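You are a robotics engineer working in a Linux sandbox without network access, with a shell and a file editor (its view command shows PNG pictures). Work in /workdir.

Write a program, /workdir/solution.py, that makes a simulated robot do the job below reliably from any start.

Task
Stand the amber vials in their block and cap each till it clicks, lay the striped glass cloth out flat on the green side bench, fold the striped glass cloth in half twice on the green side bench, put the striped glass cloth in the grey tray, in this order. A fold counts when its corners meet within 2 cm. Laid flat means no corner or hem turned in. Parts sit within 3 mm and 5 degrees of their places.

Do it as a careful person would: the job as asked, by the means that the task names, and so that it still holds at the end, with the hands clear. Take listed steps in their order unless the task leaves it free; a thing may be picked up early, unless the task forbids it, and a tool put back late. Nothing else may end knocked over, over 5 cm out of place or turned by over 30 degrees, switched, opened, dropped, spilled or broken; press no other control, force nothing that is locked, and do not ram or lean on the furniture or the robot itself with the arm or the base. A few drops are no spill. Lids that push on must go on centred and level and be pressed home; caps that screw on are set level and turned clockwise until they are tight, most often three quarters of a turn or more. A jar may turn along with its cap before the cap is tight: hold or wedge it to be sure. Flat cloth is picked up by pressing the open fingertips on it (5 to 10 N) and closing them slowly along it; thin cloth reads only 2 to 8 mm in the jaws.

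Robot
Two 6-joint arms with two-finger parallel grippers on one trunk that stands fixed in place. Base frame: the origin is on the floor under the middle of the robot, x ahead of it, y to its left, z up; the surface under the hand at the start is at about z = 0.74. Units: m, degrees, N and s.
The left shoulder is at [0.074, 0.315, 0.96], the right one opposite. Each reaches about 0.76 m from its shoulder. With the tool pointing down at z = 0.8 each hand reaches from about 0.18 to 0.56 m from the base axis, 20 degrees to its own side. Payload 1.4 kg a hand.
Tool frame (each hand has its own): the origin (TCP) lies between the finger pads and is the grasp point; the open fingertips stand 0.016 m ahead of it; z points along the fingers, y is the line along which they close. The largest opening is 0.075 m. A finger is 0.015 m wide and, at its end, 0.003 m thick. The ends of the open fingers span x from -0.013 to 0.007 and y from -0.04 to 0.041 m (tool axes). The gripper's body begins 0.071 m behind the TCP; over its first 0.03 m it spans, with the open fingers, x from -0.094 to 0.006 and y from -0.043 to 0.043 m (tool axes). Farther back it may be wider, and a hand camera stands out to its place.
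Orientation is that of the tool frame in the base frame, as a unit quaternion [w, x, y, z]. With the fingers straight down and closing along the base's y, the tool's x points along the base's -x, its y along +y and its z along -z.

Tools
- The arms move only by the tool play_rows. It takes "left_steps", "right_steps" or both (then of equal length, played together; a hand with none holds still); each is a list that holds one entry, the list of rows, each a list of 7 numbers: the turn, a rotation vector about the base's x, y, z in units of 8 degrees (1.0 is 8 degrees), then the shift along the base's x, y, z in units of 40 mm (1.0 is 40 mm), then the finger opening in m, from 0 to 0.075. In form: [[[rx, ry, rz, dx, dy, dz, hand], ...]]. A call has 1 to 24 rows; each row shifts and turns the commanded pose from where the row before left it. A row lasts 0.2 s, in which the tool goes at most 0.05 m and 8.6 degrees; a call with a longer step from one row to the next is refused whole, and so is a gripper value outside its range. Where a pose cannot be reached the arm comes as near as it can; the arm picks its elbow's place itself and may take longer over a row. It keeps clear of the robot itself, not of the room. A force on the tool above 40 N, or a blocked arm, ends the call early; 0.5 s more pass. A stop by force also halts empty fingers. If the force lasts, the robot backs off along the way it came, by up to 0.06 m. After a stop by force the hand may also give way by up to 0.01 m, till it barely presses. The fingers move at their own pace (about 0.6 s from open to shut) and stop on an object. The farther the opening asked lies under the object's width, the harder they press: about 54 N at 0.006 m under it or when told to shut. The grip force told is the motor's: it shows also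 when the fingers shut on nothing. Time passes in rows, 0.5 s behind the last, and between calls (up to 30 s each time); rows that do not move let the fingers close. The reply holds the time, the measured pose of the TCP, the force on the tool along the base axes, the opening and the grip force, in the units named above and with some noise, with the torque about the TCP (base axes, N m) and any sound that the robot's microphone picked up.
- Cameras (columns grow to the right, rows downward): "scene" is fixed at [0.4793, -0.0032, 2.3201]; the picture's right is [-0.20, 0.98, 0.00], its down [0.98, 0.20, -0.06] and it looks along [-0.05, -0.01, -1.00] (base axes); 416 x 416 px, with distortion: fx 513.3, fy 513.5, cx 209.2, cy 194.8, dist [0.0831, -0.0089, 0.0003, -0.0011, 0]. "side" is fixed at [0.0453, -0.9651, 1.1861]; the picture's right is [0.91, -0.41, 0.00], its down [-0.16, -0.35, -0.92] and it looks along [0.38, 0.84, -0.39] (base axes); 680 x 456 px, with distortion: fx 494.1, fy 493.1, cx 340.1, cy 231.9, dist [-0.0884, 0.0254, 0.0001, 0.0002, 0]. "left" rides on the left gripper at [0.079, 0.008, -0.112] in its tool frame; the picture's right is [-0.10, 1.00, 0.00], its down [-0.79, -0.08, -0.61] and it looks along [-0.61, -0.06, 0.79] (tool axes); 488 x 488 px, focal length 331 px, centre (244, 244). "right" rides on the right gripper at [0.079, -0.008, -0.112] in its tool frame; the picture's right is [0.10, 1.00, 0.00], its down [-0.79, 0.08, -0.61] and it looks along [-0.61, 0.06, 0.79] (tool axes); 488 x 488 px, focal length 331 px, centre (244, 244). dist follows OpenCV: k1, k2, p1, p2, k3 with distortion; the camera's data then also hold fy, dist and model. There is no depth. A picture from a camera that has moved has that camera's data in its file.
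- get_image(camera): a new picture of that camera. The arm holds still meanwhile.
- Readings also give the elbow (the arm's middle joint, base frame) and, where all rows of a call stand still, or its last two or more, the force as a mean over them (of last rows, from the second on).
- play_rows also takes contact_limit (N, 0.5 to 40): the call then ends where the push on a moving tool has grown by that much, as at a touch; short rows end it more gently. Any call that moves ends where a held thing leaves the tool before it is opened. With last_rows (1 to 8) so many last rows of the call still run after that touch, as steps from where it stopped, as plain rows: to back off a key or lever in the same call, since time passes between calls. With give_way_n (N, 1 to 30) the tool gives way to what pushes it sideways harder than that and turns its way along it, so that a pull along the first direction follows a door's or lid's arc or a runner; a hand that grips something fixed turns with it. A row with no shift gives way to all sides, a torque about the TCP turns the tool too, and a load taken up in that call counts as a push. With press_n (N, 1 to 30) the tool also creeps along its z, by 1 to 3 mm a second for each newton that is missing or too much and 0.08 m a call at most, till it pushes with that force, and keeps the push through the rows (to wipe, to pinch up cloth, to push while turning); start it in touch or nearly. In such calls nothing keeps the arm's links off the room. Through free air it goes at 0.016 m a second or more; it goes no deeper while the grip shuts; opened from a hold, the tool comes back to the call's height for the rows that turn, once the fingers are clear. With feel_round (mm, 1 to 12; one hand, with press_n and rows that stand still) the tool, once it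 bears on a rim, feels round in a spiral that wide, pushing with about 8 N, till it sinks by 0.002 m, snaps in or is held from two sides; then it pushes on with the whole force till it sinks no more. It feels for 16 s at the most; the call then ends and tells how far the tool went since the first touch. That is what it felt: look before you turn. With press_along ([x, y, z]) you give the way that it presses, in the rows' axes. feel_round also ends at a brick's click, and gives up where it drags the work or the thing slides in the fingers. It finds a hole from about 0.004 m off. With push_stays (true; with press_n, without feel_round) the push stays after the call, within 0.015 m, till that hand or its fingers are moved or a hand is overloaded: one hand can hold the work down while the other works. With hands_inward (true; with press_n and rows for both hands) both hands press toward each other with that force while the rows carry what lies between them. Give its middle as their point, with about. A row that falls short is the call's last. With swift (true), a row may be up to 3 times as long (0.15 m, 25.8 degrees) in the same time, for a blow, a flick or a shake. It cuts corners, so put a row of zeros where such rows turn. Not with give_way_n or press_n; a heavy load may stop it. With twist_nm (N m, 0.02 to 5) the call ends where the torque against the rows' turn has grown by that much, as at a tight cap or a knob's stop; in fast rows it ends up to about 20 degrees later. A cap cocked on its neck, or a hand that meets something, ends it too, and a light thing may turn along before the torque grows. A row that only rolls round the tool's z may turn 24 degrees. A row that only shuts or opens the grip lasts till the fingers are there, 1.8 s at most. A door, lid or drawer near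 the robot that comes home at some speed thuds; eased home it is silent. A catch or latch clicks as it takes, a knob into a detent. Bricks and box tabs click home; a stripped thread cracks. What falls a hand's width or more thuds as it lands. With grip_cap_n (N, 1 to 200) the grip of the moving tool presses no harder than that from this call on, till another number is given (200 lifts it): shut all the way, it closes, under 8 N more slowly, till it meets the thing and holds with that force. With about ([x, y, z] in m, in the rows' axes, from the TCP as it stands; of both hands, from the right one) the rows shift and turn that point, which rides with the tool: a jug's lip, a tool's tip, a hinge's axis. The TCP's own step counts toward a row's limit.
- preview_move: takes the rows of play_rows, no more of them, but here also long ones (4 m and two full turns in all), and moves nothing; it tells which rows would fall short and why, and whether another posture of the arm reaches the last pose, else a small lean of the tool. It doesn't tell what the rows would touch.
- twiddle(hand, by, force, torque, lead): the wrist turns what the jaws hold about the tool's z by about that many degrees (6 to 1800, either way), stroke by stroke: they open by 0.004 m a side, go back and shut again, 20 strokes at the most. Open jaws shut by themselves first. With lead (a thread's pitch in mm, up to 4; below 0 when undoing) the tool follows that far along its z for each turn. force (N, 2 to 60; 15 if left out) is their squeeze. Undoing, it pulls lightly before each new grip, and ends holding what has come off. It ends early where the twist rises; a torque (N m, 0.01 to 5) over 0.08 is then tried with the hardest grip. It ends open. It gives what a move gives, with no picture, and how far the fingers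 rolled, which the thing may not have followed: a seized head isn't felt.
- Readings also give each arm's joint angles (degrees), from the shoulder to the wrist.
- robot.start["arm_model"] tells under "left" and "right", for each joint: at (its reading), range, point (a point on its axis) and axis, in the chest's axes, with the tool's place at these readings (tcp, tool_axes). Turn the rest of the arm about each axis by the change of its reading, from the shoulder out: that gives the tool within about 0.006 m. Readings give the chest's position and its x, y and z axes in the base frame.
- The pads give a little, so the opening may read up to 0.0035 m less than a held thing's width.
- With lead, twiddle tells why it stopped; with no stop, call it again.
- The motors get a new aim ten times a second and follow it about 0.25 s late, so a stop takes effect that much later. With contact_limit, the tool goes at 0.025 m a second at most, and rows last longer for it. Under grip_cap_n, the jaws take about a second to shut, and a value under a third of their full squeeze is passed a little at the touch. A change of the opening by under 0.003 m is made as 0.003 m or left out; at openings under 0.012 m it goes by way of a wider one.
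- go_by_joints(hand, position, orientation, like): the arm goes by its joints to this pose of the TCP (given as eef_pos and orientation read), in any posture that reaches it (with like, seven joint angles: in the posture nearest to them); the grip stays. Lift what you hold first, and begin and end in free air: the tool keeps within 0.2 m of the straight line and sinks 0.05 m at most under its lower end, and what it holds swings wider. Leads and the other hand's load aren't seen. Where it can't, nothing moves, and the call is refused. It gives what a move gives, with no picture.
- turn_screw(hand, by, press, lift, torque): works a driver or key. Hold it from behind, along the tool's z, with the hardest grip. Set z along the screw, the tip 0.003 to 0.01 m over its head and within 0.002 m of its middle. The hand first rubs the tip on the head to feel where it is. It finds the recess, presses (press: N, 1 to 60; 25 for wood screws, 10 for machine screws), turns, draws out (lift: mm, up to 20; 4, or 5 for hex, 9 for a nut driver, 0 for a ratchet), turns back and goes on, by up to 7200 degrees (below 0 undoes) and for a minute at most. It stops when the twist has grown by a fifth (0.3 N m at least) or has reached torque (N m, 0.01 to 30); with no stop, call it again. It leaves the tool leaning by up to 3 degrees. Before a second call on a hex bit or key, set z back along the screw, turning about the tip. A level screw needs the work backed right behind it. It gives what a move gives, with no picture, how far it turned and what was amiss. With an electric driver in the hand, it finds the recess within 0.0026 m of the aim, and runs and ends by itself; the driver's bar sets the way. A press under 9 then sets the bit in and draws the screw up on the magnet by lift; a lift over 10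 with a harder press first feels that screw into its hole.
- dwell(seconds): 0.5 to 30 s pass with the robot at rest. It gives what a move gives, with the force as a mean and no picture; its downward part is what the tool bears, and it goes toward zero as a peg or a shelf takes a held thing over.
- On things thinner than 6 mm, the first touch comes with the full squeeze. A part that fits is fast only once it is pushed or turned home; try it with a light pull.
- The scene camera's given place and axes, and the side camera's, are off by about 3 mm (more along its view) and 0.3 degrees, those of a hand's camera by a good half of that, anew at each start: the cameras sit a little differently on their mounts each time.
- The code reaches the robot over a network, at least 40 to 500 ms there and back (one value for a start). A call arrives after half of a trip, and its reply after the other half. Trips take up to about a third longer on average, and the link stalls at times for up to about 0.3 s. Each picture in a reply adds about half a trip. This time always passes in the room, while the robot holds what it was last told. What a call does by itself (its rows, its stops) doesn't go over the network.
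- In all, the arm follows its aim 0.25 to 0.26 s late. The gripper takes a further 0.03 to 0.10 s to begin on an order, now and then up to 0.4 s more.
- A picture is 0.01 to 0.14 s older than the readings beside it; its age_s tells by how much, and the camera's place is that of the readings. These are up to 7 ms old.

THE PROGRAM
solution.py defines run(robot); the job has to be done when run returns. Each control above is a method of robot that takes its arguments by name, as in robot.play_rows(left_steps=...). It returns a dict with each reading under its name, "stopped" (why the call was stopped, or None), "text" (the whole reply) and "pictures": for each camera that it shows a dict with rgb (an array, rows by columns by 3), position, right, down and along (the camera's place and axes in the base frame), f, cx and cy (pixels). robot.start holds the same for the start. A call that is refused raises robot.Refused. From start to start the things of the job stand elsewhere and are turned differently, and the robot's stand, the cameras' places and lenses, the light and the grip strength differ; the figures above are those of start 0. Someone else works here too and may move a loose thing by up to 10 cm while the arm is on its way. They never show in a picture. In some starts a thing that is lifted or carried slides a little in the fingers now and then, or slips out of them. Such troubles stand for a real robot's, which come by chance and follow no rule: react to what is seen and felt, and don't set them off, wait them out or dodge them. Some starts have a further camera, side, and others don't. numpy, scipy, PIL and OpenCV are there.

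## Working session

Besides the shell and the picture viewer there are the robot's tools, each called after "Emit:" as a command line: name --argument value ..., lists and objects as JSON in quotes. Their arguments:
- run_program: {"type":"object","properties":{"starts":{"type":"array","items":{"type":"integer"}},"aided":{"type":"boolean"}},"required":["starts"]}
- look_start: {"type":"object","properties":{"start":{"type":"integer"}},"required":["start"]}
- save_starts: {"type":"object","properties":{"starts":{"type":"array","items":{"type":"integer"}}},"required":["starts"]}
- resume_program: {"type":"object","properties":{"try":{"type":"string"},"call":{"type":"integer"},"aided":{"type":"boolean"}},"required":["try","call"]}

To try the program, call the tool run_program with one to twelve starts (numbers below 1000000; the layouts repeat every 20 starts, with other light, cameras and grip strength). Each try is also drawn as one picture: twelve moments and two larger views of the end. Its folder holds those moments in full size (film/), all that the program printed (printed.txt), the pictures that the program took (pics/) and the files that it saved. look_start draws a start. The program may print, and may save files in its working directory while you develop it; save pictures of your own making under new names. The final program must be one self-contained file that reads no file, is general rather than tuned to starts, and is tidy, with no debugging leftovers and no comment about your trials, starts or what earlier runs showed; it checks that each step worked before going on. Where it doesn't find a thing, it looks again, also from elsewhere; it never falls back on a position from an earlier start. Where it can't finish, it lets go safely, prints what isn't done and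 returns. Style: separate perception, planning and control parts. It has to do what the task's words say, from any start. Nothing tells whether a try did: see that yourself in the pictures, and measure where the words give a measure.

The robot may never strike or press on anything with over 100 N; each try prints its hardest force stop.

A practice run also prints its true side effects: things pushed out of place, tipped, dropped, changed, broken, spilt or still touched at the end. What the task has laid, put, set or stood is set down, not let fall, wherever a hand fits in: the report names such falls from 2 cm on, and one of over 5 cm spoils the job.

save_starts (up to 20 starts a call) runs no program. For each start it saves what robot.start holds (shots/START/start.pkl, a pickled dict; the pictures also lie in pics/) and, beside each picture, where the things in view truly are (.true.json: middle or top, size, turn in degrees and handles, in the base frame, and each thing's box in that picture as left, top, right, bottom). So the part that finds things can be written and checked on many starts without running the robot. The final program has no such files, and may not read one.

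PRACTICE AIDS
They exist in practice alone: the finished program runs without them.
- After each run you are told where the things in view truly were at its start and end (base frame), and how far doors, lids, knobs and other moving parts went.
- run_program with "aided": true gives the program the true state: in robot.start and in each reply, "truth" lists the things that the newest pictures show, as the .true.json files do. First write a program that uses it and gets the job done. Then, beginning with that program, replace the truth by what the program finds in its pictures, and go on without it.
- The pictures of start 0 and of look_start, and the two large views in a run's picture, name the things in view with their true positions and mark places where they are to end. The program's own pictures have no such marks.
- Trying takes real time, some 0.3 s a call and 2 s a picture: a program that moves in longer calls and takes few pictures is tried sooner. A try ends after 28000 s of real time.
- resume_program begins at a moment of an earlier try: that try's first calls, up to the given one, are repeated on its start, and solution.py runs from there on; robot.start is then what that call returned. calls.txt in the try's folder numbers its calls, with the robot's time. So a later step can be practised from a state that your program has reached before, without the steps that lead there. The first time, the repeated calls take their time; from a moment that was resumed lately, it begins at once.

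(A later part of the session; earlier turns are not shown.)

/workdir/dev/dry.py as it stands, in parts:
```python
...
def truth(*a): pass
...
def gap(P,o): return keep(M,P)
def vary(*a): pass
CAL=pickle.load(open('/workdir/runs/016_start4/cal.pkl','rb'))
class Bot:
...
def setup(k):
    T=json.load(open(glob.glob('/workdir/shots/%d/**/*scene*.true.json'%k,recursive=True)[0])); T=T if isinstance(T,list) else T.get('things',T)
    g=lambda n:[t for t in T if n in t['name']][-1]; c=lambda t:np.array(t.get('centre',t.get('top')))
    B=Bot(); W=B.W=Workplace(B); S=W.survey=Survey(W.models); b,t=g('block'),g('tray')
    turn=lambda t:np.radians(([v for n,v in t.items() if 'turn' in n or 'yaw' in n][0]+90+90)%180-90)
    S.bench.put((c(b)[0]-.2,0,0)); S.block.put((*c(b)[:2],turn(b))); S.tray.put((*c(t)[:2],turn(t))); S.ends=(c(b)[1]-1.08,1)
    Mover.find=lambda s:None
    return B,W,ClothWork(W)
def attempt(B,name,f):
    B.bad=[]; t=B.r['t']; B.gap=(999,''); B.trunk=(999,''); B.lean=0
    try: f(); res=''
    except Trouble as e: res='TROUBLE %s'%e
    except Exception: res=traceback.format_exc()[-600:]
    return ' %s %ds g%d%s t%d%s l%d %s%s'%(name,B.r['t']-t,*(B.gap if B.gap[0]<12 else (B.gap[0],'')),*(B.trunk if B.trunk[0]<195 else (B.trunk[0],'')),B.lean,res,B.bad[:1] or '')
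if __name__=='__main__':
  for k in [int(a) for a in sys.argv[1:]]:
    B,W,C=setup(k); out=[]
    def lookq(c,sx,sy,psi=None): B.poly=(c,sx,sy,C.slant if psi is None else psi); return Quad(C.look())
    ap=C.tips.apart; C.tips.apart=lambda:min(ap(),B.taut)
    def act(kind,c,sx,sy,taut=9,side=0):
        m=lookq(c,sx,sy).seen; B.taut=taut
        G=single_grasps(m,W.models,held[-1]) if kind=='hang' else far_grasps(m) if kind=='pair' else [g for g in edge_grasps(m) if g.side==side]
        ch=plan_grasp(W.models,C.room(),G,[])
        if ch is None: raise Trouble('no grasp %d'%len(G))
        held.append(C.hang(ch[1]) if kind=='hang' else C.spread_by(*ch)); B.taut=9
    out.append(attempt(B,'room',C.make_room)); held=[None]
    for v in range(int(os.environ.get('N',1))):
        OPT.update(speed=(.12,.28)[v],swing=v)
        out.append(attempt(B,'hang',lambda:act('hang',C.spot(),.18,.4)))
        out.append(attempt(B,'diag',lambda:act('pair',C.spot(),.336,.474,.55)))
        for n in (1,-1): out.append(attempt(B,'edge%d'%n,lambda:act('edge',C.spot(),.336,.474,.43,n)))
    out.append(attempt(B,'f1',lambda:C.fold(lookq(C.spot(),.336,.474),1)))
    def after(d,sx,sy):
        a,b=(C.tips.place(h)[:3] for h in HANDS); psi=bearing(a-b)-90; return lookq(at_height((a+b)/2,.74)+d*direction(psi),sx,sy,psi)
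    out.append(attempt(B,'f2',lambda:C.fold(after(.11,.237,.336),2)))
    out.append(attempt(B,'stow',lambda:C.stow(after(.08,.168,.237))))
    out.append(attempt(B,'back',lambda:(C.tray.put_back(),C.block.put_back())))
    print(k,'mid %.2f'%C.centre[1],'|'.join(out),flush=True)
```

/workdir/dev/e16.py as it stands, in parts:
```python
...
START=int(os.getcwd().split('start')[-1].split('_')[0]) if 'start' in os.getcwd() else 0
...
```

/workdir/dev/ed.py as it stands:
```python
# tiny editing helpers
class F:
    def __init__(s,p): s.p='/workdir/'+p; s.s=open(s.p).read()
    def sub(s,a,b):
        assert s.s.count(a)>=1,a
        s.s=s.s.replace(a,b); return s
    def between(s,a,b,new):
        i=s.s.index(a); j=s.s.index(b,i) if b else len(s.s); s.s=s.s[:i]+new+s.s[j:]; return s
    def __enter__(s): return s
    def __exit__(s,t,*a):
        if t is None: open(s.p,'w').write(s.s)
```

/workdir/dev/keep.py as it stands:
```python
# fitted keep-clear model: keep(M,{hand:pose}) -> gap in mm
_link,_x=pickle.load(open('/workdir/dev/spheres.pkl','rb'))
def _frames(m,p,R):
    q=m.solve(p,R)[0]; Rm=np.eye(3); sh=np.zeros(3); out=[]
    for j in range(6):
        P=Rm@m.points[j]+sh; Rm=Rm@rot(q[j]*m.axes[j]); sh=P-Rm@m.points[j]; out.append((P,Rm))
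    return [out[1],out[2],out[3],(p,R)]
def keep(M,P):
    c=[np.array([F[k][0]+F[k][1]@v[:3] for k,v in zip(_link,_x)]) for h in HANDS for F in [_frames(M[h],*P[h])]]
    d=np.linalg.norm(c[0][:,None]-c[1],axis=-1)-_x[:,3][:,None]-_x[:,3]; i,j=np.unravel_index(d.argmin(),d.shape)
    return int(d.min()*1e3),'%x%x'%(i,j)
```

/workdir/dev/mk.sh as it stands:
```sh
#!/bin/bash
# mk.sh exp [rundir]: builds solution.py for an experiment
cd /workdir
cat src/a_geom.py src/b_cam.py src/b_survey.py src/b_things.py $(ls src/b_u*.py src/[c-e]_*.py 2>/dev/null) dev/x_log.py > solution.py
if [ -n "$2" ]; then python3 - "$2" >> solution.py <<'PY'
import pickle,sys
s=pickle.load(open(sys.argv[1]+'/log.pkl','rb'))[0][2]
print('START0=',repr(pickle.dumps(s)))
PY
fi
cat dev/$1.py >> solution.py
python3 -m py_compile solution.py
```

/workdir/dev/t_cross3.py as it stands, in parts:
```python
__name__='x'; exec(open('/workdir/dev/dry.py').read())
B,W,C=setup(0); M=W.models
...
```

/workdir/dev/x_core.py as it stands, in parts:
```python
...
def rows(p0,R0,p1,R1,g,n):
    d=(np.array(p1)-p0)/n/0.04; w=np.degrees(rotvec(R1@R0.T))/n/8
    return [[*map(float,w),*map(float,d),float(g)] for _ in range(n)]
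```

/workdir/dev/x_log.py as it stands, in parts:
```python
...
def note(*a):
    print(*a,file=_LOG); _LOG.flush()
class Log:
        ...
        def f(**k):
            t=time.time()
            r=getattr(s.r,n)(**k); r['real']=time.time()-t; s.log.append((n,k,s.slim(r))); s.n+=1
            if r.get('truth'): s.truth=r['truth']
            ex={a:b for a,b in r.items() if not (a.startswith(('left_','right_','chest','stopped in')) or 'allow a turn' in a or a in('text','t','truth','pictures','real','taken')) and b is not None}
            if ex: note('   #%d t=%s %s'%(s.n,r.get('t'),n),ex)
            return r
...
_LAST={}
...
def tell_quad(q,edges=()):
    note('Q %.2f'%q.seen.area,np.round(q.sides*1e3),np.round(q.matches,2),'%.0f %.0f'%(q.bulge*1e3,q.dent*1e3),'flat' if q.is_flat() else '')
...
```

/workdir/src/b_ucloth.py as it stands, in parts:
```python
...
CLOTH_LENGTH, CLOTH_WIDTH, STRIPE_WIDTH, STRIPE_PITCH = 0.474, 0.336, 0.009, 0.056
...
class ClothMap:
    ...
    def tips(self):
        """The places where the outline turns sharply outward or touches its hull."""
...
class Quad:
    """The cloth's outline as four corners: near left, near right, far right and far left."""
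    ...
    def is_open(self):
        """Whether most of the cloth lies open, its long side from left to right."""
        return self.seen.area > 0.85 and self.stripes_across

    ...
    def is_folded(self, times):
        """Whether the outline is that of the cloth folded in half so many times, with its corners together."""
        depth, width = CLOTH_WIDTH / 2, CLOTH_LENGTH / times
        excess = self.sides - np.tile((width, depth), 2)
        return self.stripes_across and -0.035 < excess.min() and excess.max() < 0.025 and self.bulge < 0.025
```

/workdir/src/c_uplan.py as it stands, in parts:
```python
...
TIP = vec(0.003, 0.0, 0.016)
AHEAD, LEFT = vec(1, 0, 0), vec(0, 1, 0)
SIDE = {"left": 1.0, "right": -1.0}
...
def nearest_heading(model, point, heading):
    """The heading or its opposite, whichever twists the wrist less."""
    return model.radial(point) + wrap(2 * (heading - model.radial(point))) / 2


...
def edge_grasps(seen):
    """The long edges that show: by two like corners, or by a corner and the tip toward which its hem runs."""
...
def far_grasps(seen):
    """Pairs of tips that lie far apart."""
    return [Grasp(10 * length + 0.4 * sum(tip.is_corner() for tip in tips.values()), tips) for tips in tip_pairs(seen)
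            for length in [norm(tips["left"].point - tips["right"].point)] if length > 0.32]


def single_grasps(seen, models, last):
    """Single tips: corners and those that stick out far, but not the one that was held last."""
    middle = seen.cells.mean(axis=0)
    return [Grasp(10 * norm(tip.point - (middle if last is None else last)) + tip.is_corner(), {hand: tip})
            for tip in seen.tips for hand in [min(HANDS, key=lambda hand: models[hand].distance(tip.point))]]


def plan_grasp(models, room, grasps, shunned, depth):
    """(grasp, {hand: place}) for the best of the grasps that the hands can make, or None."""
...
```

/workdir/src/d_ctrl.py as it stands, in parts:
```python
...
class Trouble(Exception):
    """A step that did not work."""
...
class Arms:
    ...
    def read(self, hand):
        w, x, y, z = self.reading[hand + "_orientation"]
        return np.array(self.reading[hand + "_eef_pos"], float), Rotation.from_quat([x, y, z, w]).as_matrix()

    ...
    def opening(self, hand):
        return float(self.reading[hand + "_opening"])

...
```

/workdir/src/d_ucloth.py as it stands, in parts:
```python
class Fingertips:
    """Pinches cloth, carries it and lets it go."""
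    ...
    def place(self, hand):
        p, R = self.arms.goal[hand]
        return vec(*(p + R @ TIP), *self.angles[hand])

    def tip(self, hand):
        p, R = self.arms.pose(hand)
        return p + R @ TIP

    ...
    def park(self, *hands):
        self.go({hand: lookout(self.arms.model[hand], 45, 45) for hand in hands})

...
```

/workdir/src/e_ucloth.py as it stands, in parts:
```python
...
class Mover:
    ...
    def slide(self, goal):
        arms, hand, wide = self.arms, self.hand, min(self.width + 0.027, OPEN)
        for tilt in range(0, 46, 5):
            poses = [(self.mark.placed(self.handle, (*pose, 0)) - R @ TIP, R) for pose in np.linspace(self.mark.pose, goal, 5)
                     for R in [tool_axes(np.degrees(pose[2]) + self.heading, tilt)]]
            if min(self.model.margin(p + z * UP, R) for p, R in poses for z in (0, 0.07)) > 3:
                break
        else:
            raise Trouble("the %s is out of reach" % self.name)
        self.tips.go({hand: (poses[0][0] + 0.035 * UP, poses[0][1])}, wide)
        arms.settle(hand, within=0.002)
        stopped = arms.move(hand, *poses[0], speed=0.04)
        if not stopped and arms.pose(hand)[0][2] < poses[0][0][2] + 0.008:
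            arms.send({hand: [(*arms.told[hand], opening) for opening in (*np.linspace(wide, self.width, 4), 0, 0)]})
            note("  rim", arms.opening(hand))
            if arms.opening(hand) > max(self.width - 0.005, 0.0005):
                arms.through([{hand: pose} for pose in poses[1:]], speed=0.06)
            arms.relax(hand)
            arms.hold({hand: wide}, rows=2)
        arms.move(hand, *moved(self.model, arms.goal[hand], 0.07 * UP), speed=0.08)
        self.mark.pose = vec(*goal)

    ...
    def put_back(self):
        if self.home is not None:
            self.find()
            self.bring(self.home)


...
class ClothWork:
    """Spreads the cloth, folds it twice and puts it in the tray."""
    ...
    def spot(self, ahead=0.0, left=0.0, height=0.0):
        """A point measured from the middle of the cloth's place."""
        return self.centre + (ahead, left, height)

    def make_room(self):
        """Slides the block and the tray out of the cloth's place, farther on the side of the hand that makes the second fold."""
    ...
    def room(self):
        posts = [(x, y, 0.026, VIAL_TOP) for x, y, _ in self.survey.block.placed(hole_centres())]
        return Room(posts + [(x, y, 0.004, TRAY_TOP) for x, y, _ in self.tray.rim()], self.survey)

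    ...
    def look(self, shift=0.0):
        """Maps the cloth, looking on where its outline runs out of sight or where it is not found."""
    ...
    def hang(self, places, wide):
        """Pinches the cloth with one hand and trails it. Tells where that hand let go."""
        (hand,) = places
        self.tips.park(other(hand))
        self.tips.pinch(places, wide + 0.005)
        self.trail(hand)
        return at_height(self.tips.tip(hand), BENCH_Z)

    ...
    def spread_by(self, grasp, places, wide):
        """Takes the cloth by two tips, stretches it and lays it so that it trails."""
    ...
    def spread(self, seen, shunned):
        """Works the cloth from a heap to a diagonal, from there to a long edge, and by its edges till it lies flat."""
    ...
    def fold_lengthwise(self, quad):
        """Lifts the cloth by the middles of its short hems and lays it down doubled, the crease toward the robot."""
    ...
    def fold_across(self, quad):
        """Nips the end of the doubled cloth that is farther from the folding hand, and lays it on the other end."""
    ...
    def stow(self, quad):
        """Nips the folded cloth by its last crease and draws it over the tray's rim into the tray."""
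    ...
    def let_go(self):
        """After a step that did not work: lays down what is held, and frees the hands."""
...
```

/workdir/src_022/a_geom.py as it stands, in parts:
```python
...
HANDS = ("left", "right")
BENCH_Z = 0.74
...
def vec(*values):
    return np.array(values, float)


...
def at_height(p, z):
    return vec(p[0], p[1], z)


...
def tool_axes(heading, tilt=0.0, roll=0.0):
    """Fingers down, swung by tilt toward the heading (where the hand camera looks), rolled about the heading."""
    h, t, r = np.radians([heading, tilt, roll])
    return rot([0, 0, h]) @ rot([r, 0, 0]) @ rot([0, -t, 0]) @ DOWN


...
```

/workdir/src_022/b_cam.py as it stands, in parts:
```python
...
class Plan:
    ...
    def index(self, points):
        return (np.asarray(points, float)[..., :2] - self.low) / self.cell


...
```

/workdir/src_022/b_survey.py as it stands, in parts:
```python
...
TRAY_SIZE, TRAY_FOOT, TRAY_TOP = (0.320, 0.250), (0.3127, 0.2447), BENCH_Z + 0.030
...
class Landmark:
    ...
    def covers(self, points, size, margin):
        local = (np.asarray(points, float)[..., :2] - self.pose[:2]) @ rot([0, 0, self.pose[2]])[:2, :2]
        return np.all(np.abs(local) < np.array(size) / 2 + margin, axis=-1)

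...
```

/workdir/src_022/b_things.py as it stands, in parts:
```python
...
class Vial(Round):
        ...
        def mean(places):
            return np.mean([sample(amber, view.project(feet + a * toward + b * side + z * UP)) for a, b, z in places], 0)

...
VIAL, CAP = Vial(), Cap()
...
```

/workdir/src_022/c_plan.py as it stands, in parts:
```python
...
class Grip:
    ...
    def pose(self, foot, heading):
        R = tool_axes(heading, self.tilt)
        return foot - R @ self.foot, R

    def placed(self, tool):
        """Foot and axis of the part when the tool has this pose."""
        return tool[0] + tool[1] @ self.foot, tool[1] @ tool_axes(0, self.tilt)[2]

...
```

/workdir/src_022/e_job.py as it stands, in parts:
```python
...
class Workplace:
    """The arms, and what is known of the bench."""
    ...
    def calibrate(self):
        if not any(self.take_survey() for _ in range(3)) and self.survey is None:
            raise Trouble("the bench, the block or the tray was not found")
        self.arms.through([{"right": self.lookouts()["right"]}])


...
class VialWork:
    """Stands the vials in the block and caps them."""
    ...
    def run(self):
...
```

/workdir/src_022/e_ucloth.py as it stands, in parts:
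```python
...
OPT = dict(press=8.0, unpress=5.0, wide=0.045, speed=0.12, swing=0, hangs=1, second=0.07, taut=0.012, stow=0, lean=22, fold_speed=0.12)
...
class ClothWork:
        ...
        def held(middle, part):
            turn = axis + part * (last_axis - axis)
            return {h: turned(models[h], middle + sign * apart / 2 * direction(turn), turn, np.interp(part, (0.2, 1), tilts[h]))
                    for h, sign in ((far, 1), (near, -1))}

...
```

```bash
cd /workdir; cat src/d_ctrl.py
```

```text
# =====================================================================================================
# Control
# =====================================================================================================

ROW_SHIFT, ROW_TURN, ROW_TIME, ROWS_PER_CALL = 0.04, 8.0, 0.2, 24
JOINT_STIFFNESS = vec(80, 80, 80, 10, 10, 10)


class Trouble(Exception):
    """A step that did not work."""


class Friction:
    """How far an arm's joints trail their command: by an offset, and by a lag against the way each last moved."""

    def __init__(self):
        self.state = np.column_stack([np.zeros(6), np.radians([0.18, 0.8, 0.55, 0.4, 0.35, 0.3])])
        self.doubt = np.tile(np.diag(np.radians([0.3, 0.1]) ** 2), (6, 1, 1))
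        self.side = np.zeros(6)

    def commands(self, at, command, path):
        """Joint commands with which joints that stand at these angles follow the path."""
        commands = []
        for wanted in path:
            moving = np.abs(wanted - at) > np.radians(0.06)
            self.side, at = np.where(moving, np.sign(wanted - at), self.side), np.where(moving, wanted, at)
            command = np.where(moving, wanted + self.state[:, 0] + self.side * self.state[:, 1], command)
            commands.append(command)
        return commands

    def blur(self, degrees):
        self.doubt[:, 0, 0] += np.radians(degrees) ** 2

    def learn(self, trail):
        for j in np.nonzero(self.side)[0]:
            slope = vec(1, self.side[j])
            gain = self.doubt[j] @ slope / (slope @ self.doubt[j] @ slope + np.radians(0.18) ** 2)
            self.state[j] += gain * (trail[j] - slope @ self.state[j])
            self.doubt[j] += np.diag(np.radians([0.04, 0.01]) ** 2) - np.outer(gain, slope @ self.doubt[j])


class Arms:
    """Moves the two hands. All poses are true ones; the arm models turn them into the robot's own."""

    def __init__(self, robot):
        self.robot, self.reading, self.heard = robot, robot.start, ""
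        self.model = {h: ArmModel(robot.start, h) for h in HANDS}
        self.friction = {h: Friction() for h in HANDS}
        self.told = {h: self.read(h) for h in HANDS}
        self.goal = {h: self.pose(h) for h in HANDS}
        self.jaws = {h: OPEN for h in HANDS}

    def read(self, hand):
        w, x, y, z = self.reading[hand + "_orientation"]
        return np.array(self.reading[hand + "_eef_pos"], float), Rotation.from_quat([x, y, z, w]).as_matrix()

    def joints(self, hand):
        return self.model[hand].solve(*self.read(hand))[0]

    def pose(self, hand):
        return self.model[hand].pose(self.joints(hand))

    def opening(self, hand):
        return float(self.reading[hand + "_opening"])

    def force(self, hand):
        return np.array(self.reading.get(hand + "_mean force", self.reading[hand + "_force"]), float)

    def picture(self, camera, **options):
        picture = self.robot.get_image(camera=camera)["pictures"][camera]
        return HandView(picture, self.model[camera], self.opening(camera), **options) if camera in HANDS else View(picture)

    def send(self, tracks, **options):
        """Plays one commanded (position, axes, opening) per row and hand. Tells why it stopped, if it did."""
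        rows, paths = {h: [] for h in tracks}, {h: [self.told[h]] for h in tracks}
        for row in zip(*tracks.values()):
            steps = {h: (rotvec(R @ paths[h][-1][1].T), p - paths[h][-1][0]) for h, (p, R, _) in zip(tracks, row)}
            longest = max(max(np.degrees(norm(turn)) / 8.5, norm(shift) / 0.049) for turn, shift in steps.values())
            parts = int(longest) + 1
            for (hand, (turn, shift)), (_, _, jaws) in list(zip(steps.items(), row)) * parts:
                values = *np.degrees(turn) / parts / ROW_TURN, *shift / parts / ROW_SHIFT, np.clip(jaws, 0, OPEN)
                rows[hand].append([round(float(v), 6) for v in values])
                paths[hand].append((paths[hand][-1][0] + shift / parts, rot(turn / parts) @ paths[hand][-1][1]))
        count, self.heard = len(next(iter(rows.values()))), ""
        size = int(np.ceil(count / np.ceil(count / ROWS_PER_CALL)))
        for first in range(0, count, size):
            self.reading = self.robot.play_rows(**{h + "_steps": [rows[h][first:first + size]] for h in rows}, **options)
            self.heard += self.reading["text"]
            for hand in rows:
                self.jaws[hand], self.told[hand] = rows[hand][first:first + size][-1][6], paths[hand][first:first + size + 1][-1]
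            stopped = self.reading["stopped"] or next((key for key in self.reading if "out of reach" in key), None)
            if stopped:
                self.relax(*rows)
                return stopped
        return None

    def relax(self, *hands):
        """Makes the pose that a hand has got to its command and its goal, so that it no longer presses or pulls."""
        for hand in hands:
            at, self.told[hand] = self.reading, self.read(hand)
            try:
                self.reading = self.robot.go_by_joints(hand=hand, position=at[hand + "_eef_pos"],
                                                       orientation=at[hand + "_orientation"], like=at[hand + "_joint angles"])
            except self.robot.Refused:
                self.friction[hand].blur(1.0)
            self.goal[hand], self.friction[hand].side = self.pose(hand), np.zeros(6)

    def follow(self, tracks, **options):
        """Leads the hands along true (position, axes, opening) rows, allowing for the joints' friction."""
        commanded = {}
        for hand, track in tracks.items():
            model, path = self.model[hand], [self.model[hand].joints(p, R) for p, R, _ in track]
            commands = self.friction[hand].commands(self.joints(hand), model.solve(*self.told[hand])[0], path)
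            commanded[hand] = [(*model.forward(q), row[2]) for q, row in zip(commands, track)]
            self.friction[hand].blur(0.1 * min(norm(path[-1] - self.joints(hand)), 1.0))
            self.goal[hand] = track[-1][:2]
        return self.send(commanded, **options)

    def through(self, stations, speed=0.2, **options):
        """Moves through stations, each {hand: (position, axes[, opening])}; the hands arrive together."""
        return self.follow(plan_rows(self.model, self.goal, self.jaws, stations, speed), **options)

    def move(self, hand, p, R=None, jaws=None, **options):
        R = self.goal[hand][1] if R is None else R
        return self.through([{hand: (p, R, self.jaws[hand] if jaws is None else jaws)}], **options)

    def shift(self, hand, by, **options):
        return self.move(hand, self.goal[hand][0] + by, **options)

    def hold(self, jaws, rows=1, **options):
        """Keeps the commands and sets the {hand: opening}."""
        return self.send({h: [(*self.told[h], jaws[h])] * rows for h in jaws}, **options)

    def settle(self, *hands, within=0.001, tries=2):
        """Brings hands that are in free air closer to their goals."""
        for attempt in range(tries + 1):
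            tracks = {}
            for hand in hands:
                self.friction[hand].learn(self.model[hand].solve(*self.told[hand])[0] - self.joints(hand))
                (p, R), (goal, axes) = self.pose(hand), self.goal[hand]
                if norm(p - goal) > within or norm(rotvec(R @ axes.T)) > 12 * within:
                    tracks[hand] = [(goal, axes, self.jaws[hand])]
            if not tracks or attempt == tries or self.follow(tracks):
                return

    def lead(self, hand, force):
        """By how much the joints' commands must lead the joints for this force at the TCP."""
        points, axes, tcp, _ = self.model[hand].chain(self.joints(hand))
        return np.cross(axes, tcp - points) @ force / JOINT_STIFFNESS

    def push(self, forces, rows=4):
        """Adds {hand: force} to what the hands exert."""
        tracks = {}
        for hand, force in forces.items():
            model, lead = self.model[hand], self.lead(hand, force)
            told = model.solve(*self.told[hand])[0]
            tracks[hand] = [(*model.forward(told + lead * min(k / rows, 1)), self.jaws[hand]) for k in range(1, rows + 2)]
        return self.send(tracks)

    def feel_down(self, hand, newtons):
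        """Presses what is held down and feels round until it sinks."""
        if not self.hold({hand: self.jaws[hand]}, rows=2, press_n=newtons, press_along=[0, 0, -1], feel_round=5):
            self.relax(hand)
```

```bash
cd /workdir; cat >> dev/x_log.py <<'EOF'
def closed(tips,places,last):
    if len(places)==1 and last==0 and _LAST.get('nip'):
        (h,)=places; _LAST['nip']=False; note('  closed',tips.arms.opening(h),np.round((tips.tip(h)-places[h][:3])*1e3)); truth('closed',h)
_nip=Fingertips.nip
def _nipped(s,*a): 
    _LAST['nip']=True
    try: return _nip(s,*a)
    finally: _LAST['nip']=False
Fingertips.nip=_nipped
EOF
python3 - <<'EOF'
s=open('dev/dry.py').read()
a=s.index("if __name__=='__main__':")
s=s[:a].replace("def vary(*a): pass","def vary(*a): pass\ndef closed(*a): pass").replace("S.ends=(c(b)[1]-1.08,1)","S.ends=(c(b)[1]-1.06,c(b)[1]+.32)")+'''if __name__=='__main__':
  for k in [int(a) for a in sys.argv[1:]]:
    B,W,C=setup(k); out=[]
    def lookq(c,sx,sy,psi=0): B.poly=(c,sx,sy,psi); return Quad(C.look())
    ap=C.tips.apart; C.tips.apart=lambda:min(ap(),B.taut)
    def act(kind,c,sx,sy,taut=9,side=0):
        m=lookq(c,sx,sy).seen; B.taut=taut
        G=single_grasps(m,W.models,held[-1]) if kind=='hang' else far_grasps(m) if kind=='pair' else [g for g in edge_grasps(m) if g.side==side]
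        ch=plan_grasp(W.models,C.room(),G,[],.028)
        if ch is None: raise Trouble('no grasp %d'%len(G))
        held.append(C.hang(ch[1],.045) if kind=='hang' else C.spread_by(*ch,.045)); B.taut=9
    out.append(attempt(B,'room',C.make_room)); held=[None]
    if not os.environ.get('FOLDS'):
        out.append(attempt(B,'hang',lambda:act('hang',C.spot(),.18,.4)))
        out.append(attempt(B,'diag',lambda:act('pair',C.spot(),.336,.474,.55)))
        for n in (1,-1): out.append(attempt(B,'edge%d'%n,lambda:act('edge',C.spot(),.336,.474,.43,n)))
    out.append(attempt(B,'f1',lambda:C.fold_lengthwise(lookq(C.spot(),.336,.474))))
    a,b=(C.tips.place(h)[:3] for h in HANDS); mid=vec(max(C.edge+.03,.3)+.07,.1*SIDE[C.folder],.74)
    for lean in (20,45):
        OPT.update(lean=lean)
        out.append(attempt(B,'f2',lambda:C.fold_across(lookq(mid,.168,.474))))
    out.append(attempt(B,'stow',lambda:C.stow(lookq(mid+.118*SIDE[C.folder]*LEFT,.168,.237))))
    out.append(attempt(B,'back',lambda:(C.tray.put_back(),C.block.put_back())))
    print(k,C.folder[0],'edge %.2f mid %.2f'%(C.edge,C.centre[1]),'|'.join(out),flush=True)
'''
open('dev/dry.py','w').write(s)
EOF
cat dev/rp.py | head -30; (time python3 dev/dry.py 0 6 10) 2>&1 | cut -c1-900 & (python3 dev/dry.py 13 16 5) 2>&1 | cut -c1-900; wait
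```

```text
# replay helpers: W,R = replayed(rundir) gives a calibrated Workplace; R.view(n) gives the picture of call n
exec(open('/workdir/dev/lib.py').read())
for _f in sorted(glob.glob('/workdir/src/[a-e]_*.py')): exec(compile(open(_f).read(),_f,'exec'))
import time
QUIET=[not os.environ.get("V")]
def note(*a):
    if not QUIET[0]: print(*a)
def dbg(*a,**k): pass
def truth_near(p): return ''
class Fake:
    class Refused(Exception): pass
    def __init__(s,d):
        s.d=d; s.L,P=loadpics(d); s.n=0; s.last={}; s.truths={}
        for i,c,p,last,t in P: s.L[i][2]['pictures'][c]=p; s.last[i]=last; s.truths[i]=t
        s.start=s.L[0][2]
    def __getattr__(s,name):
        def f(**k):
            if name=='go_by_joints' and s.L[s.n+1][0]!=name: return s.L[s.n][2]
            s.n+=1; assert s.L[s.n][0]==name,(s.n,name,s.L[s.n][0]); return s.L[s.n][2]
        return f
    def view(s,n,models,**o):
        (c,p),=s.L[n][2]['pictures'].items()
        return HandView(p,models[c],s.last[n][c+'_opening'],**o) if c in HANDS else View(p)
    def views(s,models,cams=HANDS,first=1,**o):
        for n in range(first,len(s.L)):
            if s.L[n][0]=='get_image' and s.L[n][1]['camera'] in cams: yield n,s.view(n,models,**o)
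def replayed(d,fresh=False):
    R=Fake(d); f=d+'/W.pkl'
    W=Workplace(R)
    if os.path.exists(f) and not fresh:
0 r edge 0.24 mid -0.04  room 16s g299 t267 l5 | hang 40s g174 t197 l74 | diag 39s g211 t269 l50 [('right', [0.3, -0.26, 0.77], -0.3)]| edge1 44s g182 t268 l68 [('right', [0.3, -0.26, 0.77], -0.3)]| edge-1 43s g166 t205 l33 | f1 32s g214 t249 l29 | f2 37s g213 t241 l27 | f2 30s g213 t267 l47 | stow 35s g212 t267 l47 | back 14s g494 t413 l22 
6 r edge 0.29 mid -0.04  room 34s g152 t267 l5 | hang 40s g106 t240 l88 | diag 40s g219 t266 l57 | edge1 41s g186 t265 l70 | edge-1 42s g178 t206 l32 | f1 32s g220 t261 l33 | f2 33s g219 t247 l29 | f2 35s g218 t267 l49 | stow 34s g218 t267 l48 | back 25s g401 t413 l24 
10 l edge 0.19 mid 0.08  room 18s g299 t267 l36 | hang 39s g63 t198 l87 | diag 39s g213 t225 l52 | edge1 43s g181 t226 l67 [('left', [0.3, 0.29, 0.77], -0.3)]| edge-1 43s g204 t185@4/lay_213/lay162:9/10 l31 | f1 32s g215 t224 l29 | f2 33s g214 t221 l27 | f2 31s g213 t226 l47 | stow 38s g141 t226 l47 | back 15s g363 t305 l35 

real	0m20.273s
user	0m18.554s
sys	0m1.447s
13 r edge 0.29 mid -0.04  room 38s g64 t267 l42 | hang 40s g106 t240 l88 | diag 40s g219 t266 l57 | edge1 41s g186 t265 l70 | edge-1 42s g178 t206 l32 | f1 32s g220 t261 l33 | f2 33s g219 t247 l29 | f2 35s g218 t267 l49 | stow 34s g218 t267 l48 | back 27s g497 t413 l41 
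16 l edge 0.24 mid 0.04  room 2s g299 t267 l5 TROUBLE the block is out of reach| hang 39s g150 t196 l74 | diag 39s g211 t271 l51 | edge1 44s g183 t269 l68 [('left', [0.3, 0.25, 0.77], -0.3)]| edge-1 43s g178 t205 l33 | f1 32s g214 t247 l29 | f2 37s g213 t241 l27 | f2 35s g212 t269 l47 | stow 44s g142 t236 l47 | back 0s g999 t999 l0 
5 r edge 0.14 mid -0.04  room 35s g160 t267 l5 | hang 40s g175 t184@7/trai179/lay162:4/5 l72 | diag 39s g213 t268 l43 | edge1 41s g182 t268 l56 [('right', [0.3, -0.26, 0.77], -0.3)]| edge-1 41s g171 t204 l33 | f1 32s g215 t249 l29 | f2 32s g213 t241 l27 | f2 35s g213 t267 l47 | stow 34s g213 t267 l47 | back 25s g415 t407 l22 
```

```bash
cd /workdir; cat > dev/t_room2.py <<'EOF'
import sys; sys.argv=sys.argv[:1]
exec(open('/workdir/dev/dry.py').read().split("if __name__=='__main__':")[0])
for k in range(20):
    B,W,C=setup(k); S=W.survey; b0,t0=S.block.pose.copy(),S.tray.pose.copy()
    r=attempt(B,'room',C.make_room)
    print(k,C.folder[0],'edge %.3f end %.3f'%(C.edge,S.ends[0]),'block',np.round(b0,3),'->%.3f'%S.block.pose[1],'tray',np.round(t0,2),'->',np.round(S.tray.pose[:2],2),r)
EOF
python3 dev/t_room2.py; sed -n 1,152p src/c_plan.py | grep -n "def " 
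```

```text
0 r edge 0.242 end -0.680 block [0.442 0.38  0.   ] ->0.380 tray [ 0.47 -0.41 -0.07] -> [ 0.44 -0.51]  room 16s g299 t267 l5 
1 r edge 0.242 end -0.680 block [0.442 0.38  0.   ] ->0.380 tray [ 0.5  -0.39  0.17] -> [ 0.44 -0.51]  room 16s g299 t267 l5 
2 r edge 0.192 end -0.680 block [0.392 0.38  0.   ] ->0.380 tray [ 0.46 -0.31 -0.3 ] -> [ 0.44 -0.51]  room 18s g299 t267 l5 
3 r edge 0.242 end -0.880 block [0.442 0.18  0.   ] ->0.331 tray [ 0.48 -0.54  0.33] -> [ 0.44 -0.51]  room 34s g76 t267 l5 
4 r edge 0.242 end -0.730 block [0.442 0.33  0.   ] ->0.330 tray [ 0.43 -0.48 -0.02] -> [ 0.44 -0.51]  room 15s g299 t267 l5 
5 r edge 0.142 end -0.780 block [0.342 0.28  0.   ] ->0.331 tray [ 0.39 -0.41 -0.26] -> [ 0.44 -0.51]  room 35s g160 t267 l5 
6 r edge 0.292 end -0.780 block [0.492 0.28  0.   ] ->0.331 tray [ 0.51 -0.41  0.45] -> [ 0.47 -0.51]  room 34s g152 t267 l5 
7 r edge 0.192 end -0.830 block [0.392 0.23  0.   ] ->0.331 tray [ 0.43 -0.51  0.28] -> [ 0.44 -0.51]  room 33s g117 t267 l5 
8 l edge 0.192 end -0.530 block [0.392 0.53  0.   ] ->0.530 tray [ 0.46 -0.15  0.  ] -> [ 0.46 -0.15]  room 2s g299 t267 l5 TROUBLE the block is out of reach
9 r edge 0.192 end -0.830 block [0.392 0.23  0.   ] ->0.331 tray [ 0.5  -0.55 -0.07] -> [ 0.44 -0.51]  room 35s g117 t267 l5 
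10 l edge 0.192 end -0.430 block [0.392 0.63  0.   ] ->0.630 tray [ 0.52 -0.15 -0.45] -> [ 0.44 -0.33]  room 18s g299 t267 l36 
11 r edge 0.242 end -0.780 block [0.442 0.28  0.   ] ->0.331 tray [ 0.46 -0.44 -0.37] -> [ 0.44 -0.51]  room 34s g158 t267 l5 
12 r edge 0.192 end -0.730 block [0.392 0.33  0.   ] ->0.330 tray [ 0.49 -0.38 -0.05] -> [ 0.44 -0.51]  room 17s g299 t267 l5 
13 r edge 0.292 end -0.930 block [0.492 0.13  0.   ] ->0.331 tray [ 0.62 -0.61 -0.37] -> [ 0.47 -0.51]  room 38s g64 t267 l42 
14 r edge 0.192 end -0.680 block [0.392 0.38  0.   ] ->0.380 tray [ 0.5  -0.33  0.12] -> [ 0.44 -0.51]  room 17s g299 t267 l5 
15 r edge 0.242 end -0.680 block [0.442 0.38  0.   ] ->0.380 tray [ 0.46 -0.41 -0.42] -> [ 0.44 -0.51]  room 17s g299 t267 l5 
16 l edge 0.242 end -0.580 block [0.442 0.48  0.   ] ->0.480 tray [ 0.53 -0.2  -0.1 ] -> [ 0.53 -0.2 ]  room 2s g299 t267 l5 TROUBLE the block is out of reach
17 l edge 0.242 end -0.580 block [0.442 0.48  0.   ] ->0.480 tray [ 0.53 -0.26 -0.31] -> [ 0.53 -0.26]  room 2s g299 t267 l5 TROUBLE the block is out of reach
18 r edge 0.292 end -0.680 block [0.492 0.38  0.   ] ->0.380 tray [ 0.56 -0.3   0.  ] -> [ 0.47 -0.51]  room 18s g299 t267 l12 
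19 r edge 0.242 end -0.680 block [0.442 0.38  0.   ] ->0.380 tray [ 0.56 -0.4   0.16] -> [ 0.44 -0.51]  room 17s g299 t267 l7 
7:def line(model, start, end, count):
18:def plan_rows(models, poses, jaws, stations, speed, turn_speed=38.0):
39:def lookout(model, outward, heading):
45:def gaze(model, target, distance, turn=0.0, tilt=0.0, row=120):
57:def hand_cloud(model, opening):
71:    def __init__(self, posts, survey):
75:    def clearance(self, points):
83:    def __init__(self, kind, tilt):
90:    def pose(self, foot, heading):
94:    def placed(self, tool):
98:    def see(self, view):
116:    def best_heading(self, model, foot, opening, room, across=None):
131:def plan_pick(model, kind, source, room, target, across):
145:def free_spot(model, grip, room):
```

```bash
cd /workdir; python3 - <<'EOF'
import sys; sys.path.insert(0,'dev')
from ed import F
with F('src/e_ucloth.py') as f:
    f.sub('''        for tilt in range(0, 46, 5):
            poses = [(self.mark.placed(self.handle, (*pose, 0)) - R @ TIP, R) for pose in np.linspace(self.mark.pose, goal, 5)
                     for R in [tool_axes(np.degrees(pose[2]) + self.heading, tilt)]]''','''        heading = nearest_heading(self.model, at_height((self.mark.pose + goal) / 2, BENCH_Z), self.heading)
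        for tilt in range(0, 46, 5):
            poses = [(self.mark.placed(self.handle, (*pose, 0)) - R @ TIP, R) for pose in np.linspace(self.mark.pose, goal, 5)
                     for R in [tool_axes(np.degrees(pose[2]) + heading, tilt)]]''')
EOF
python3 dev/t_room2.py | cut -c1-200 | awk '{print}' | grep -E " l edge|TROUBLE|^13|^3 "; sed -n 1,80p src/c_plan.py; grep -n "def tool_axes" -A14 src/a_geom.py
```

```text
3 r edge 0.242 end -0.880 block [0.442 0.18  0.   ] ->0.331 tray [ 0.48 -0.54  0.33] -> [ 0.44 -0.51]  room 34s g76 t267 l5 
8 l edge 0.192 end -0.530 block [0.392 0.53  0.   ] ->0.571 tray [ 0.46 -0.15  0.  ] -> [ 0.44 -0.4 ]  room 32s g299 t267 l6 
10 l edge 0.192 end -0.430 block [0.392 0.63  0.   ] ->0.630 tray [ 0.52 -0.15 -0.45] -> [ 0.44 -0.33]  room 18s g299 t267 l36 
13 r edge 0.292 end -0.930 block [0.492 0.13  0.   ] ->0.331 tray [ 0.62 -0.61 -0.37] -> [ 0.47 -0.51]  room 38s g64 t267 l42 
16 l edge 0.242 end -0.580 block [0.442 0.48  0.   ] ->0.571 tray [ 0.53 -0.2  -0.1 ] -> [ 0.44 -0.4 ]  room 32s g299 t267 l16 
17 l edge 0.242 end -0.580 block [0.442 0.48  0.   ] ->0.571 tray [ 0.53 -0.26 -0.31] -> [ 0.44 -0.4 ]  room 31s g299 t267 l16 


# =====================================================================================================
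# Planning: paths, views and grips
# =====================================================================================================

def line(model, start, end, count):
    """Poses from start to end: straight where the arm can, else by way of its joints."""
    (p0, R0), (p1, R1) = start, end
    turn, parts = rotvec(R1 @ R0.T), np.arange(1, count + 1) / count
    poses = [(p0 + (p1 - p0) * s, rot(turn * s) @ R0) for s in parts]
    if min(model.margin(p, R) for p, R in poses) < min(model.margin(p0, R0), model.margin(p1, R1), 1.5) - 0.2:
        q0, q1 = model.joints(p0, R0), model.joints(p1, R1)
        poses = [model.pose(q0 + (q1 - q0) * s) for s in parts]
    return poses


def plan_rows(models, poses, jaws, stations, speed, turn_speed=38.0):
    """One (position, axes, opening) per row and hand, from the present poses through the stations."""
    hands = [h for h in HANDS if any(h in station for station in stations)]
    tracks, jaws = {h: [] for h in hands}, dict(jaws)
    for station in stations:
        goals = {h: (np.asarray(station[h][0], float), station[h][1]) if h in station else poses[h] for h in hands}
        jaws.update({h: station[h][2] for h in station if len(station[h]) > 2})
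        count = 1
        while True:
            lines = {h: line(models[h], poses[h], goals[h], count) for h in hands}
            excess = max(max(norm(b[0] - a[0]) / speed, np.degrees(norm(rotvec(b[1] @ a[1].T))) / turn_speed)
                         for h in hands for a, b in zip([poses[h]] + lines[h], lines[h])) / 0.2
            if excess <= 1.0 or count > 200:
                break
            count = max(count + 1, int(np.ceil(count * excess)))
        for h in hands:
            tracks[h] += [(p, R, jaws[h]) for p, R in lines[h]]
        poses = goals
    return tracks


def lookout(model, outward, heading):
    """A high pose near the arm's base, turned this many degrees to the arm's own side."""
    side = np.sign(model.base[1])
    return at_height(model.base, 1.0) + 0.22 * direction(side * outward), tool_axes(side * heading, 5)


def gaze(model, target, distance, turn=0.0, tilt=0.0, row=120):
    """A pose from which the hand camera sees the target clear of the fingers, as near to the wishes as the arm gets."""
    sight = model.seat[1] @ unit([0, (row - 244) / 331, 1])
    options = [(abs(t - tilt) + 0.3 * abs(a - turn), t, a) for t in range(-20, 61, 4) for a in turn + np.arange(-90, 91, 15)]
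    for _, t, a in sorted(options):
        R = tool_axes(model.radial(target) + a, t)
        p = target - R @ (distance * sight + model.seat[0])
        if p[2] > BENCH_Z + 0.10 and model.margin(p, R) > 3 and model.distance(p) > 0.17:
            return p, R
    return None


def hand_cloud(model, opening):
    """Points on the fingers, the gripper's body, the wrist and the camera, in the tool's axes."""
    corners = gripper_slabs(opening).reshape(-1, 2, 2, 2, 3)
    steps = [np.array([(1 - s, s) for s in np.linspace(0, 1, n)]) for n in (4, 5, 2)]
    points = np.einsum("ai,bj,ck,nijkx->nabcx", *steps, corners).reshape(-1, 3)
    wrist = [circle(0.036, 10)[0] + (0, 0, z) for z in (-0.1, -0.13, -0.16)]
    camera = model.seat[0] + np.array(np.meshgrid(*[(-0.013, 0.013)] * 3)).reshape(3, -1).T
    rod = np.linspace(model.seat[0], (0.02, 0, model.seat[0][2]), 5) + (0, 0, 0.008)
    return np.vstack([points, *wrist, camera, rod])


class Room:
    """What a hand must keep clear of: posts (x, y, radius, top) on the bench, and the wall behind it."""

    def __init__(self, posts, survey):
        self.posts, self.wall = np.array(posts, float).reshape(-1, 4), survey.bench.pose[0] + BENCH_DEPTH
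        self.on_bench = lambda spot: survey.ends[0] + 0.06 < spot[1] < survey.ends[1] - 0.06

    def clearance(self, points):
        beside = np.linalg.norm(points[:, None, :2] - self.posts[:, :2], axis=2) - self.posts[:, 2]
        return min(np.maximum(beside, 2 * (points[:, 2:] - self.posts[:, 3])).min(initial=1.0), self.wall - points[:, 0].max())


class Grip:
70:def tool_axes(heading, tilt=0.0, roll=0.0):
71-    """Fingers down, swung by tilt toward the heading (where the hand camera looks), rolled about the heading."""
72-    h, t, r = np.radians([heading, tilt, roll])
73-    return rot([0, 0, h]) @ rot([r, 0, 0]) @ rot([0, -t, 0]) @ DOWN
74-
75-
76-class Kinematics:
77-    """One arm's joint chain, from the arm model that the robot reports."""
78-
79-    def __init__(self, model, chest):
80-        used = [0, 1, 3, 4, 5, 6]
81-        points = np.array(model["point"], float)[used] + chest
82-        axes = np.array([unit(model["axis"][i]) for i in used])
83-        tcp, R = np.array(model["tcp"], float) + chest, np.array(model["tool_axes"], float).T
84-        for j, angle in enumerate(np.radians(np.array(model["at"])[used])):
```

```bash
cd /workdir; cat > dev/e17.py <<'EOF'
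import traceback
RNG=np.random.default_rng(START)
class Late(Exception): pass
def now(): return [l[2]['t'] for l in _R[0].log if l[2].get('t') is not None][-1]
def vary(tag,g):
    if now()>LIMIT: raise Late()
    note('V',tag,dict(side=int(g.side),merit=round(float(g.merit),1),m=[round(float(t.match),2) for t in g.tips.values()]))
LIMIT=1130
_views=ClothWork.views
def wall_error(v,S):
    rgb=v.rgb[:400,255:285].astype(float).mean(1); g=ndimage.uniform_filter1d(rgb[:,1]/(rgb[:,0]+rgb[:,2]+1)*2,3); rows=np.nonzero(g[:370]>(np.percentile(g,85)+np.median(g[345:365]))/2)[0]
    if not len(rows): return 0
    ray=v.axes@vec(26/331,(rows[-1]-244)/331,1); return np.degrees(np.arctan2(ray[0],-ray[2])-np.arctan2(S.bench.pose[0]+.6-v.position[0],v.position[2]-.74))
def views(s,targets,rest=1):
    V=_views(s,targets,rest)
    if len(V)==2 and rest==7:
        for i,h in enumerate(HANDS):
            e=wall_error(V[i],s.survey)
            if e<-2: note('WALL',h,'%.1f'%e)
    return V
ClothWork.views=views
def roughly(q,times):
    e=np.array(q.size)-(CLOTH_WIDTH/2,CLOTH_LENGTH/times); return q.stripes_across and -.04<e.min() and e.max()<.06
def go(R):
    W=Workplace(R); W.calibrate()
    try:
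        V=VialWork(W); V.run(); note('VIALS',V.filled[VIAL],V.filled[CAP],V.unclicked,now())
    except Exception: note(traceback.format_exc())
    C=ClothWork(W)
    try: C.make_room()
    except Trouble as e: note('TROUBLE room',e)
    note('ROOM',C.centre,C.folder,W.survey.tray.pose,W.survey.block.pose,now())
    def step(name,f,q,same,keys):
        for attempt in range(3):
            OPT.update({k:float(RNG.choice(v)) for k,v in keys.items()}); note(name,{k:OPT[k] for k in keys})
            try: f(q); ok=True
            except Trouble as e: note('TROUBLE',e); C.let_go(); ok=False
            q=Quad(C.look()); tell_quad(q)
            if not same(q): break
        return q
    seen=C.look()
    while now()<LIMIT:
        try: q=C.spread(seen,[])
        except (Late,Trouble) as e:
            note('TROUBLE spread',e); q=Quad(C.look())
            if not q.is_open(): break
        q=step('FOLD 1',C.fold_lengthwise,q,Quad.is_open,dict(lean1=[22,10],wide1=[.04,.05]))
        note('  folded',q.is_folded(1))
        if roughly(q,1):
            q=step('FOLD 2',C.fold_across,q,lambda q:roughly(q,1),dict(thick=[.0025,.004],press=[8,13],nip=[.048,.062],share=[.5,.35],lean=[20,45],apex=[.11,.16],sweep=[0,1]))
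            note('  folded',q.is_folded(2))
            if roughly(q,2):
                q=step('STOW',C.stow,q,lambda q:roughly(q,2) and not W.survey.tray.covers(q.centre,TRAY_SIZE,0),dict(stow_thick=[.006,.009],press=[8,13],stow_nip=[.055,.07]))
                truth('stowed')
                if now()>LIMIT-240: break
        seen=q.seen
    try: C.tray.put_back(); C.tips.park('right'); C.block.put_back()
    except Trouble as e: note('TROUBLE back',e)
    C.tips.park(*HANDS); truth('end')
EOF
grep -n "def covers" -A6 src/b_*.py; dev/mk.sh e17 && cp -r src src_023
```

```text
src/b_survey.py:47:    def covers(self, points, size, margin):
src/b_survey.py-48-        local = (np.asarray(points, float)[..., :2] - self.pose[:2]) @ rot([0, 0, self.pose[2]])[:2, :2]
src/b_survey.py-49-        return np.all(np.abs(local) < np.array(size) / 2 + margin, axis=-1)
src/b_survey.py-50-
src/b_survey.py-51-    def outline(self, view):
src/b_survey.py-52-        """Numbers, points and normals of the part of the outline that faces this camera."""
src/b_survey.py-53-        points, normals = self.placed(self.points), self.normals @ rot([0, 0, self.pose[2]]).T
```

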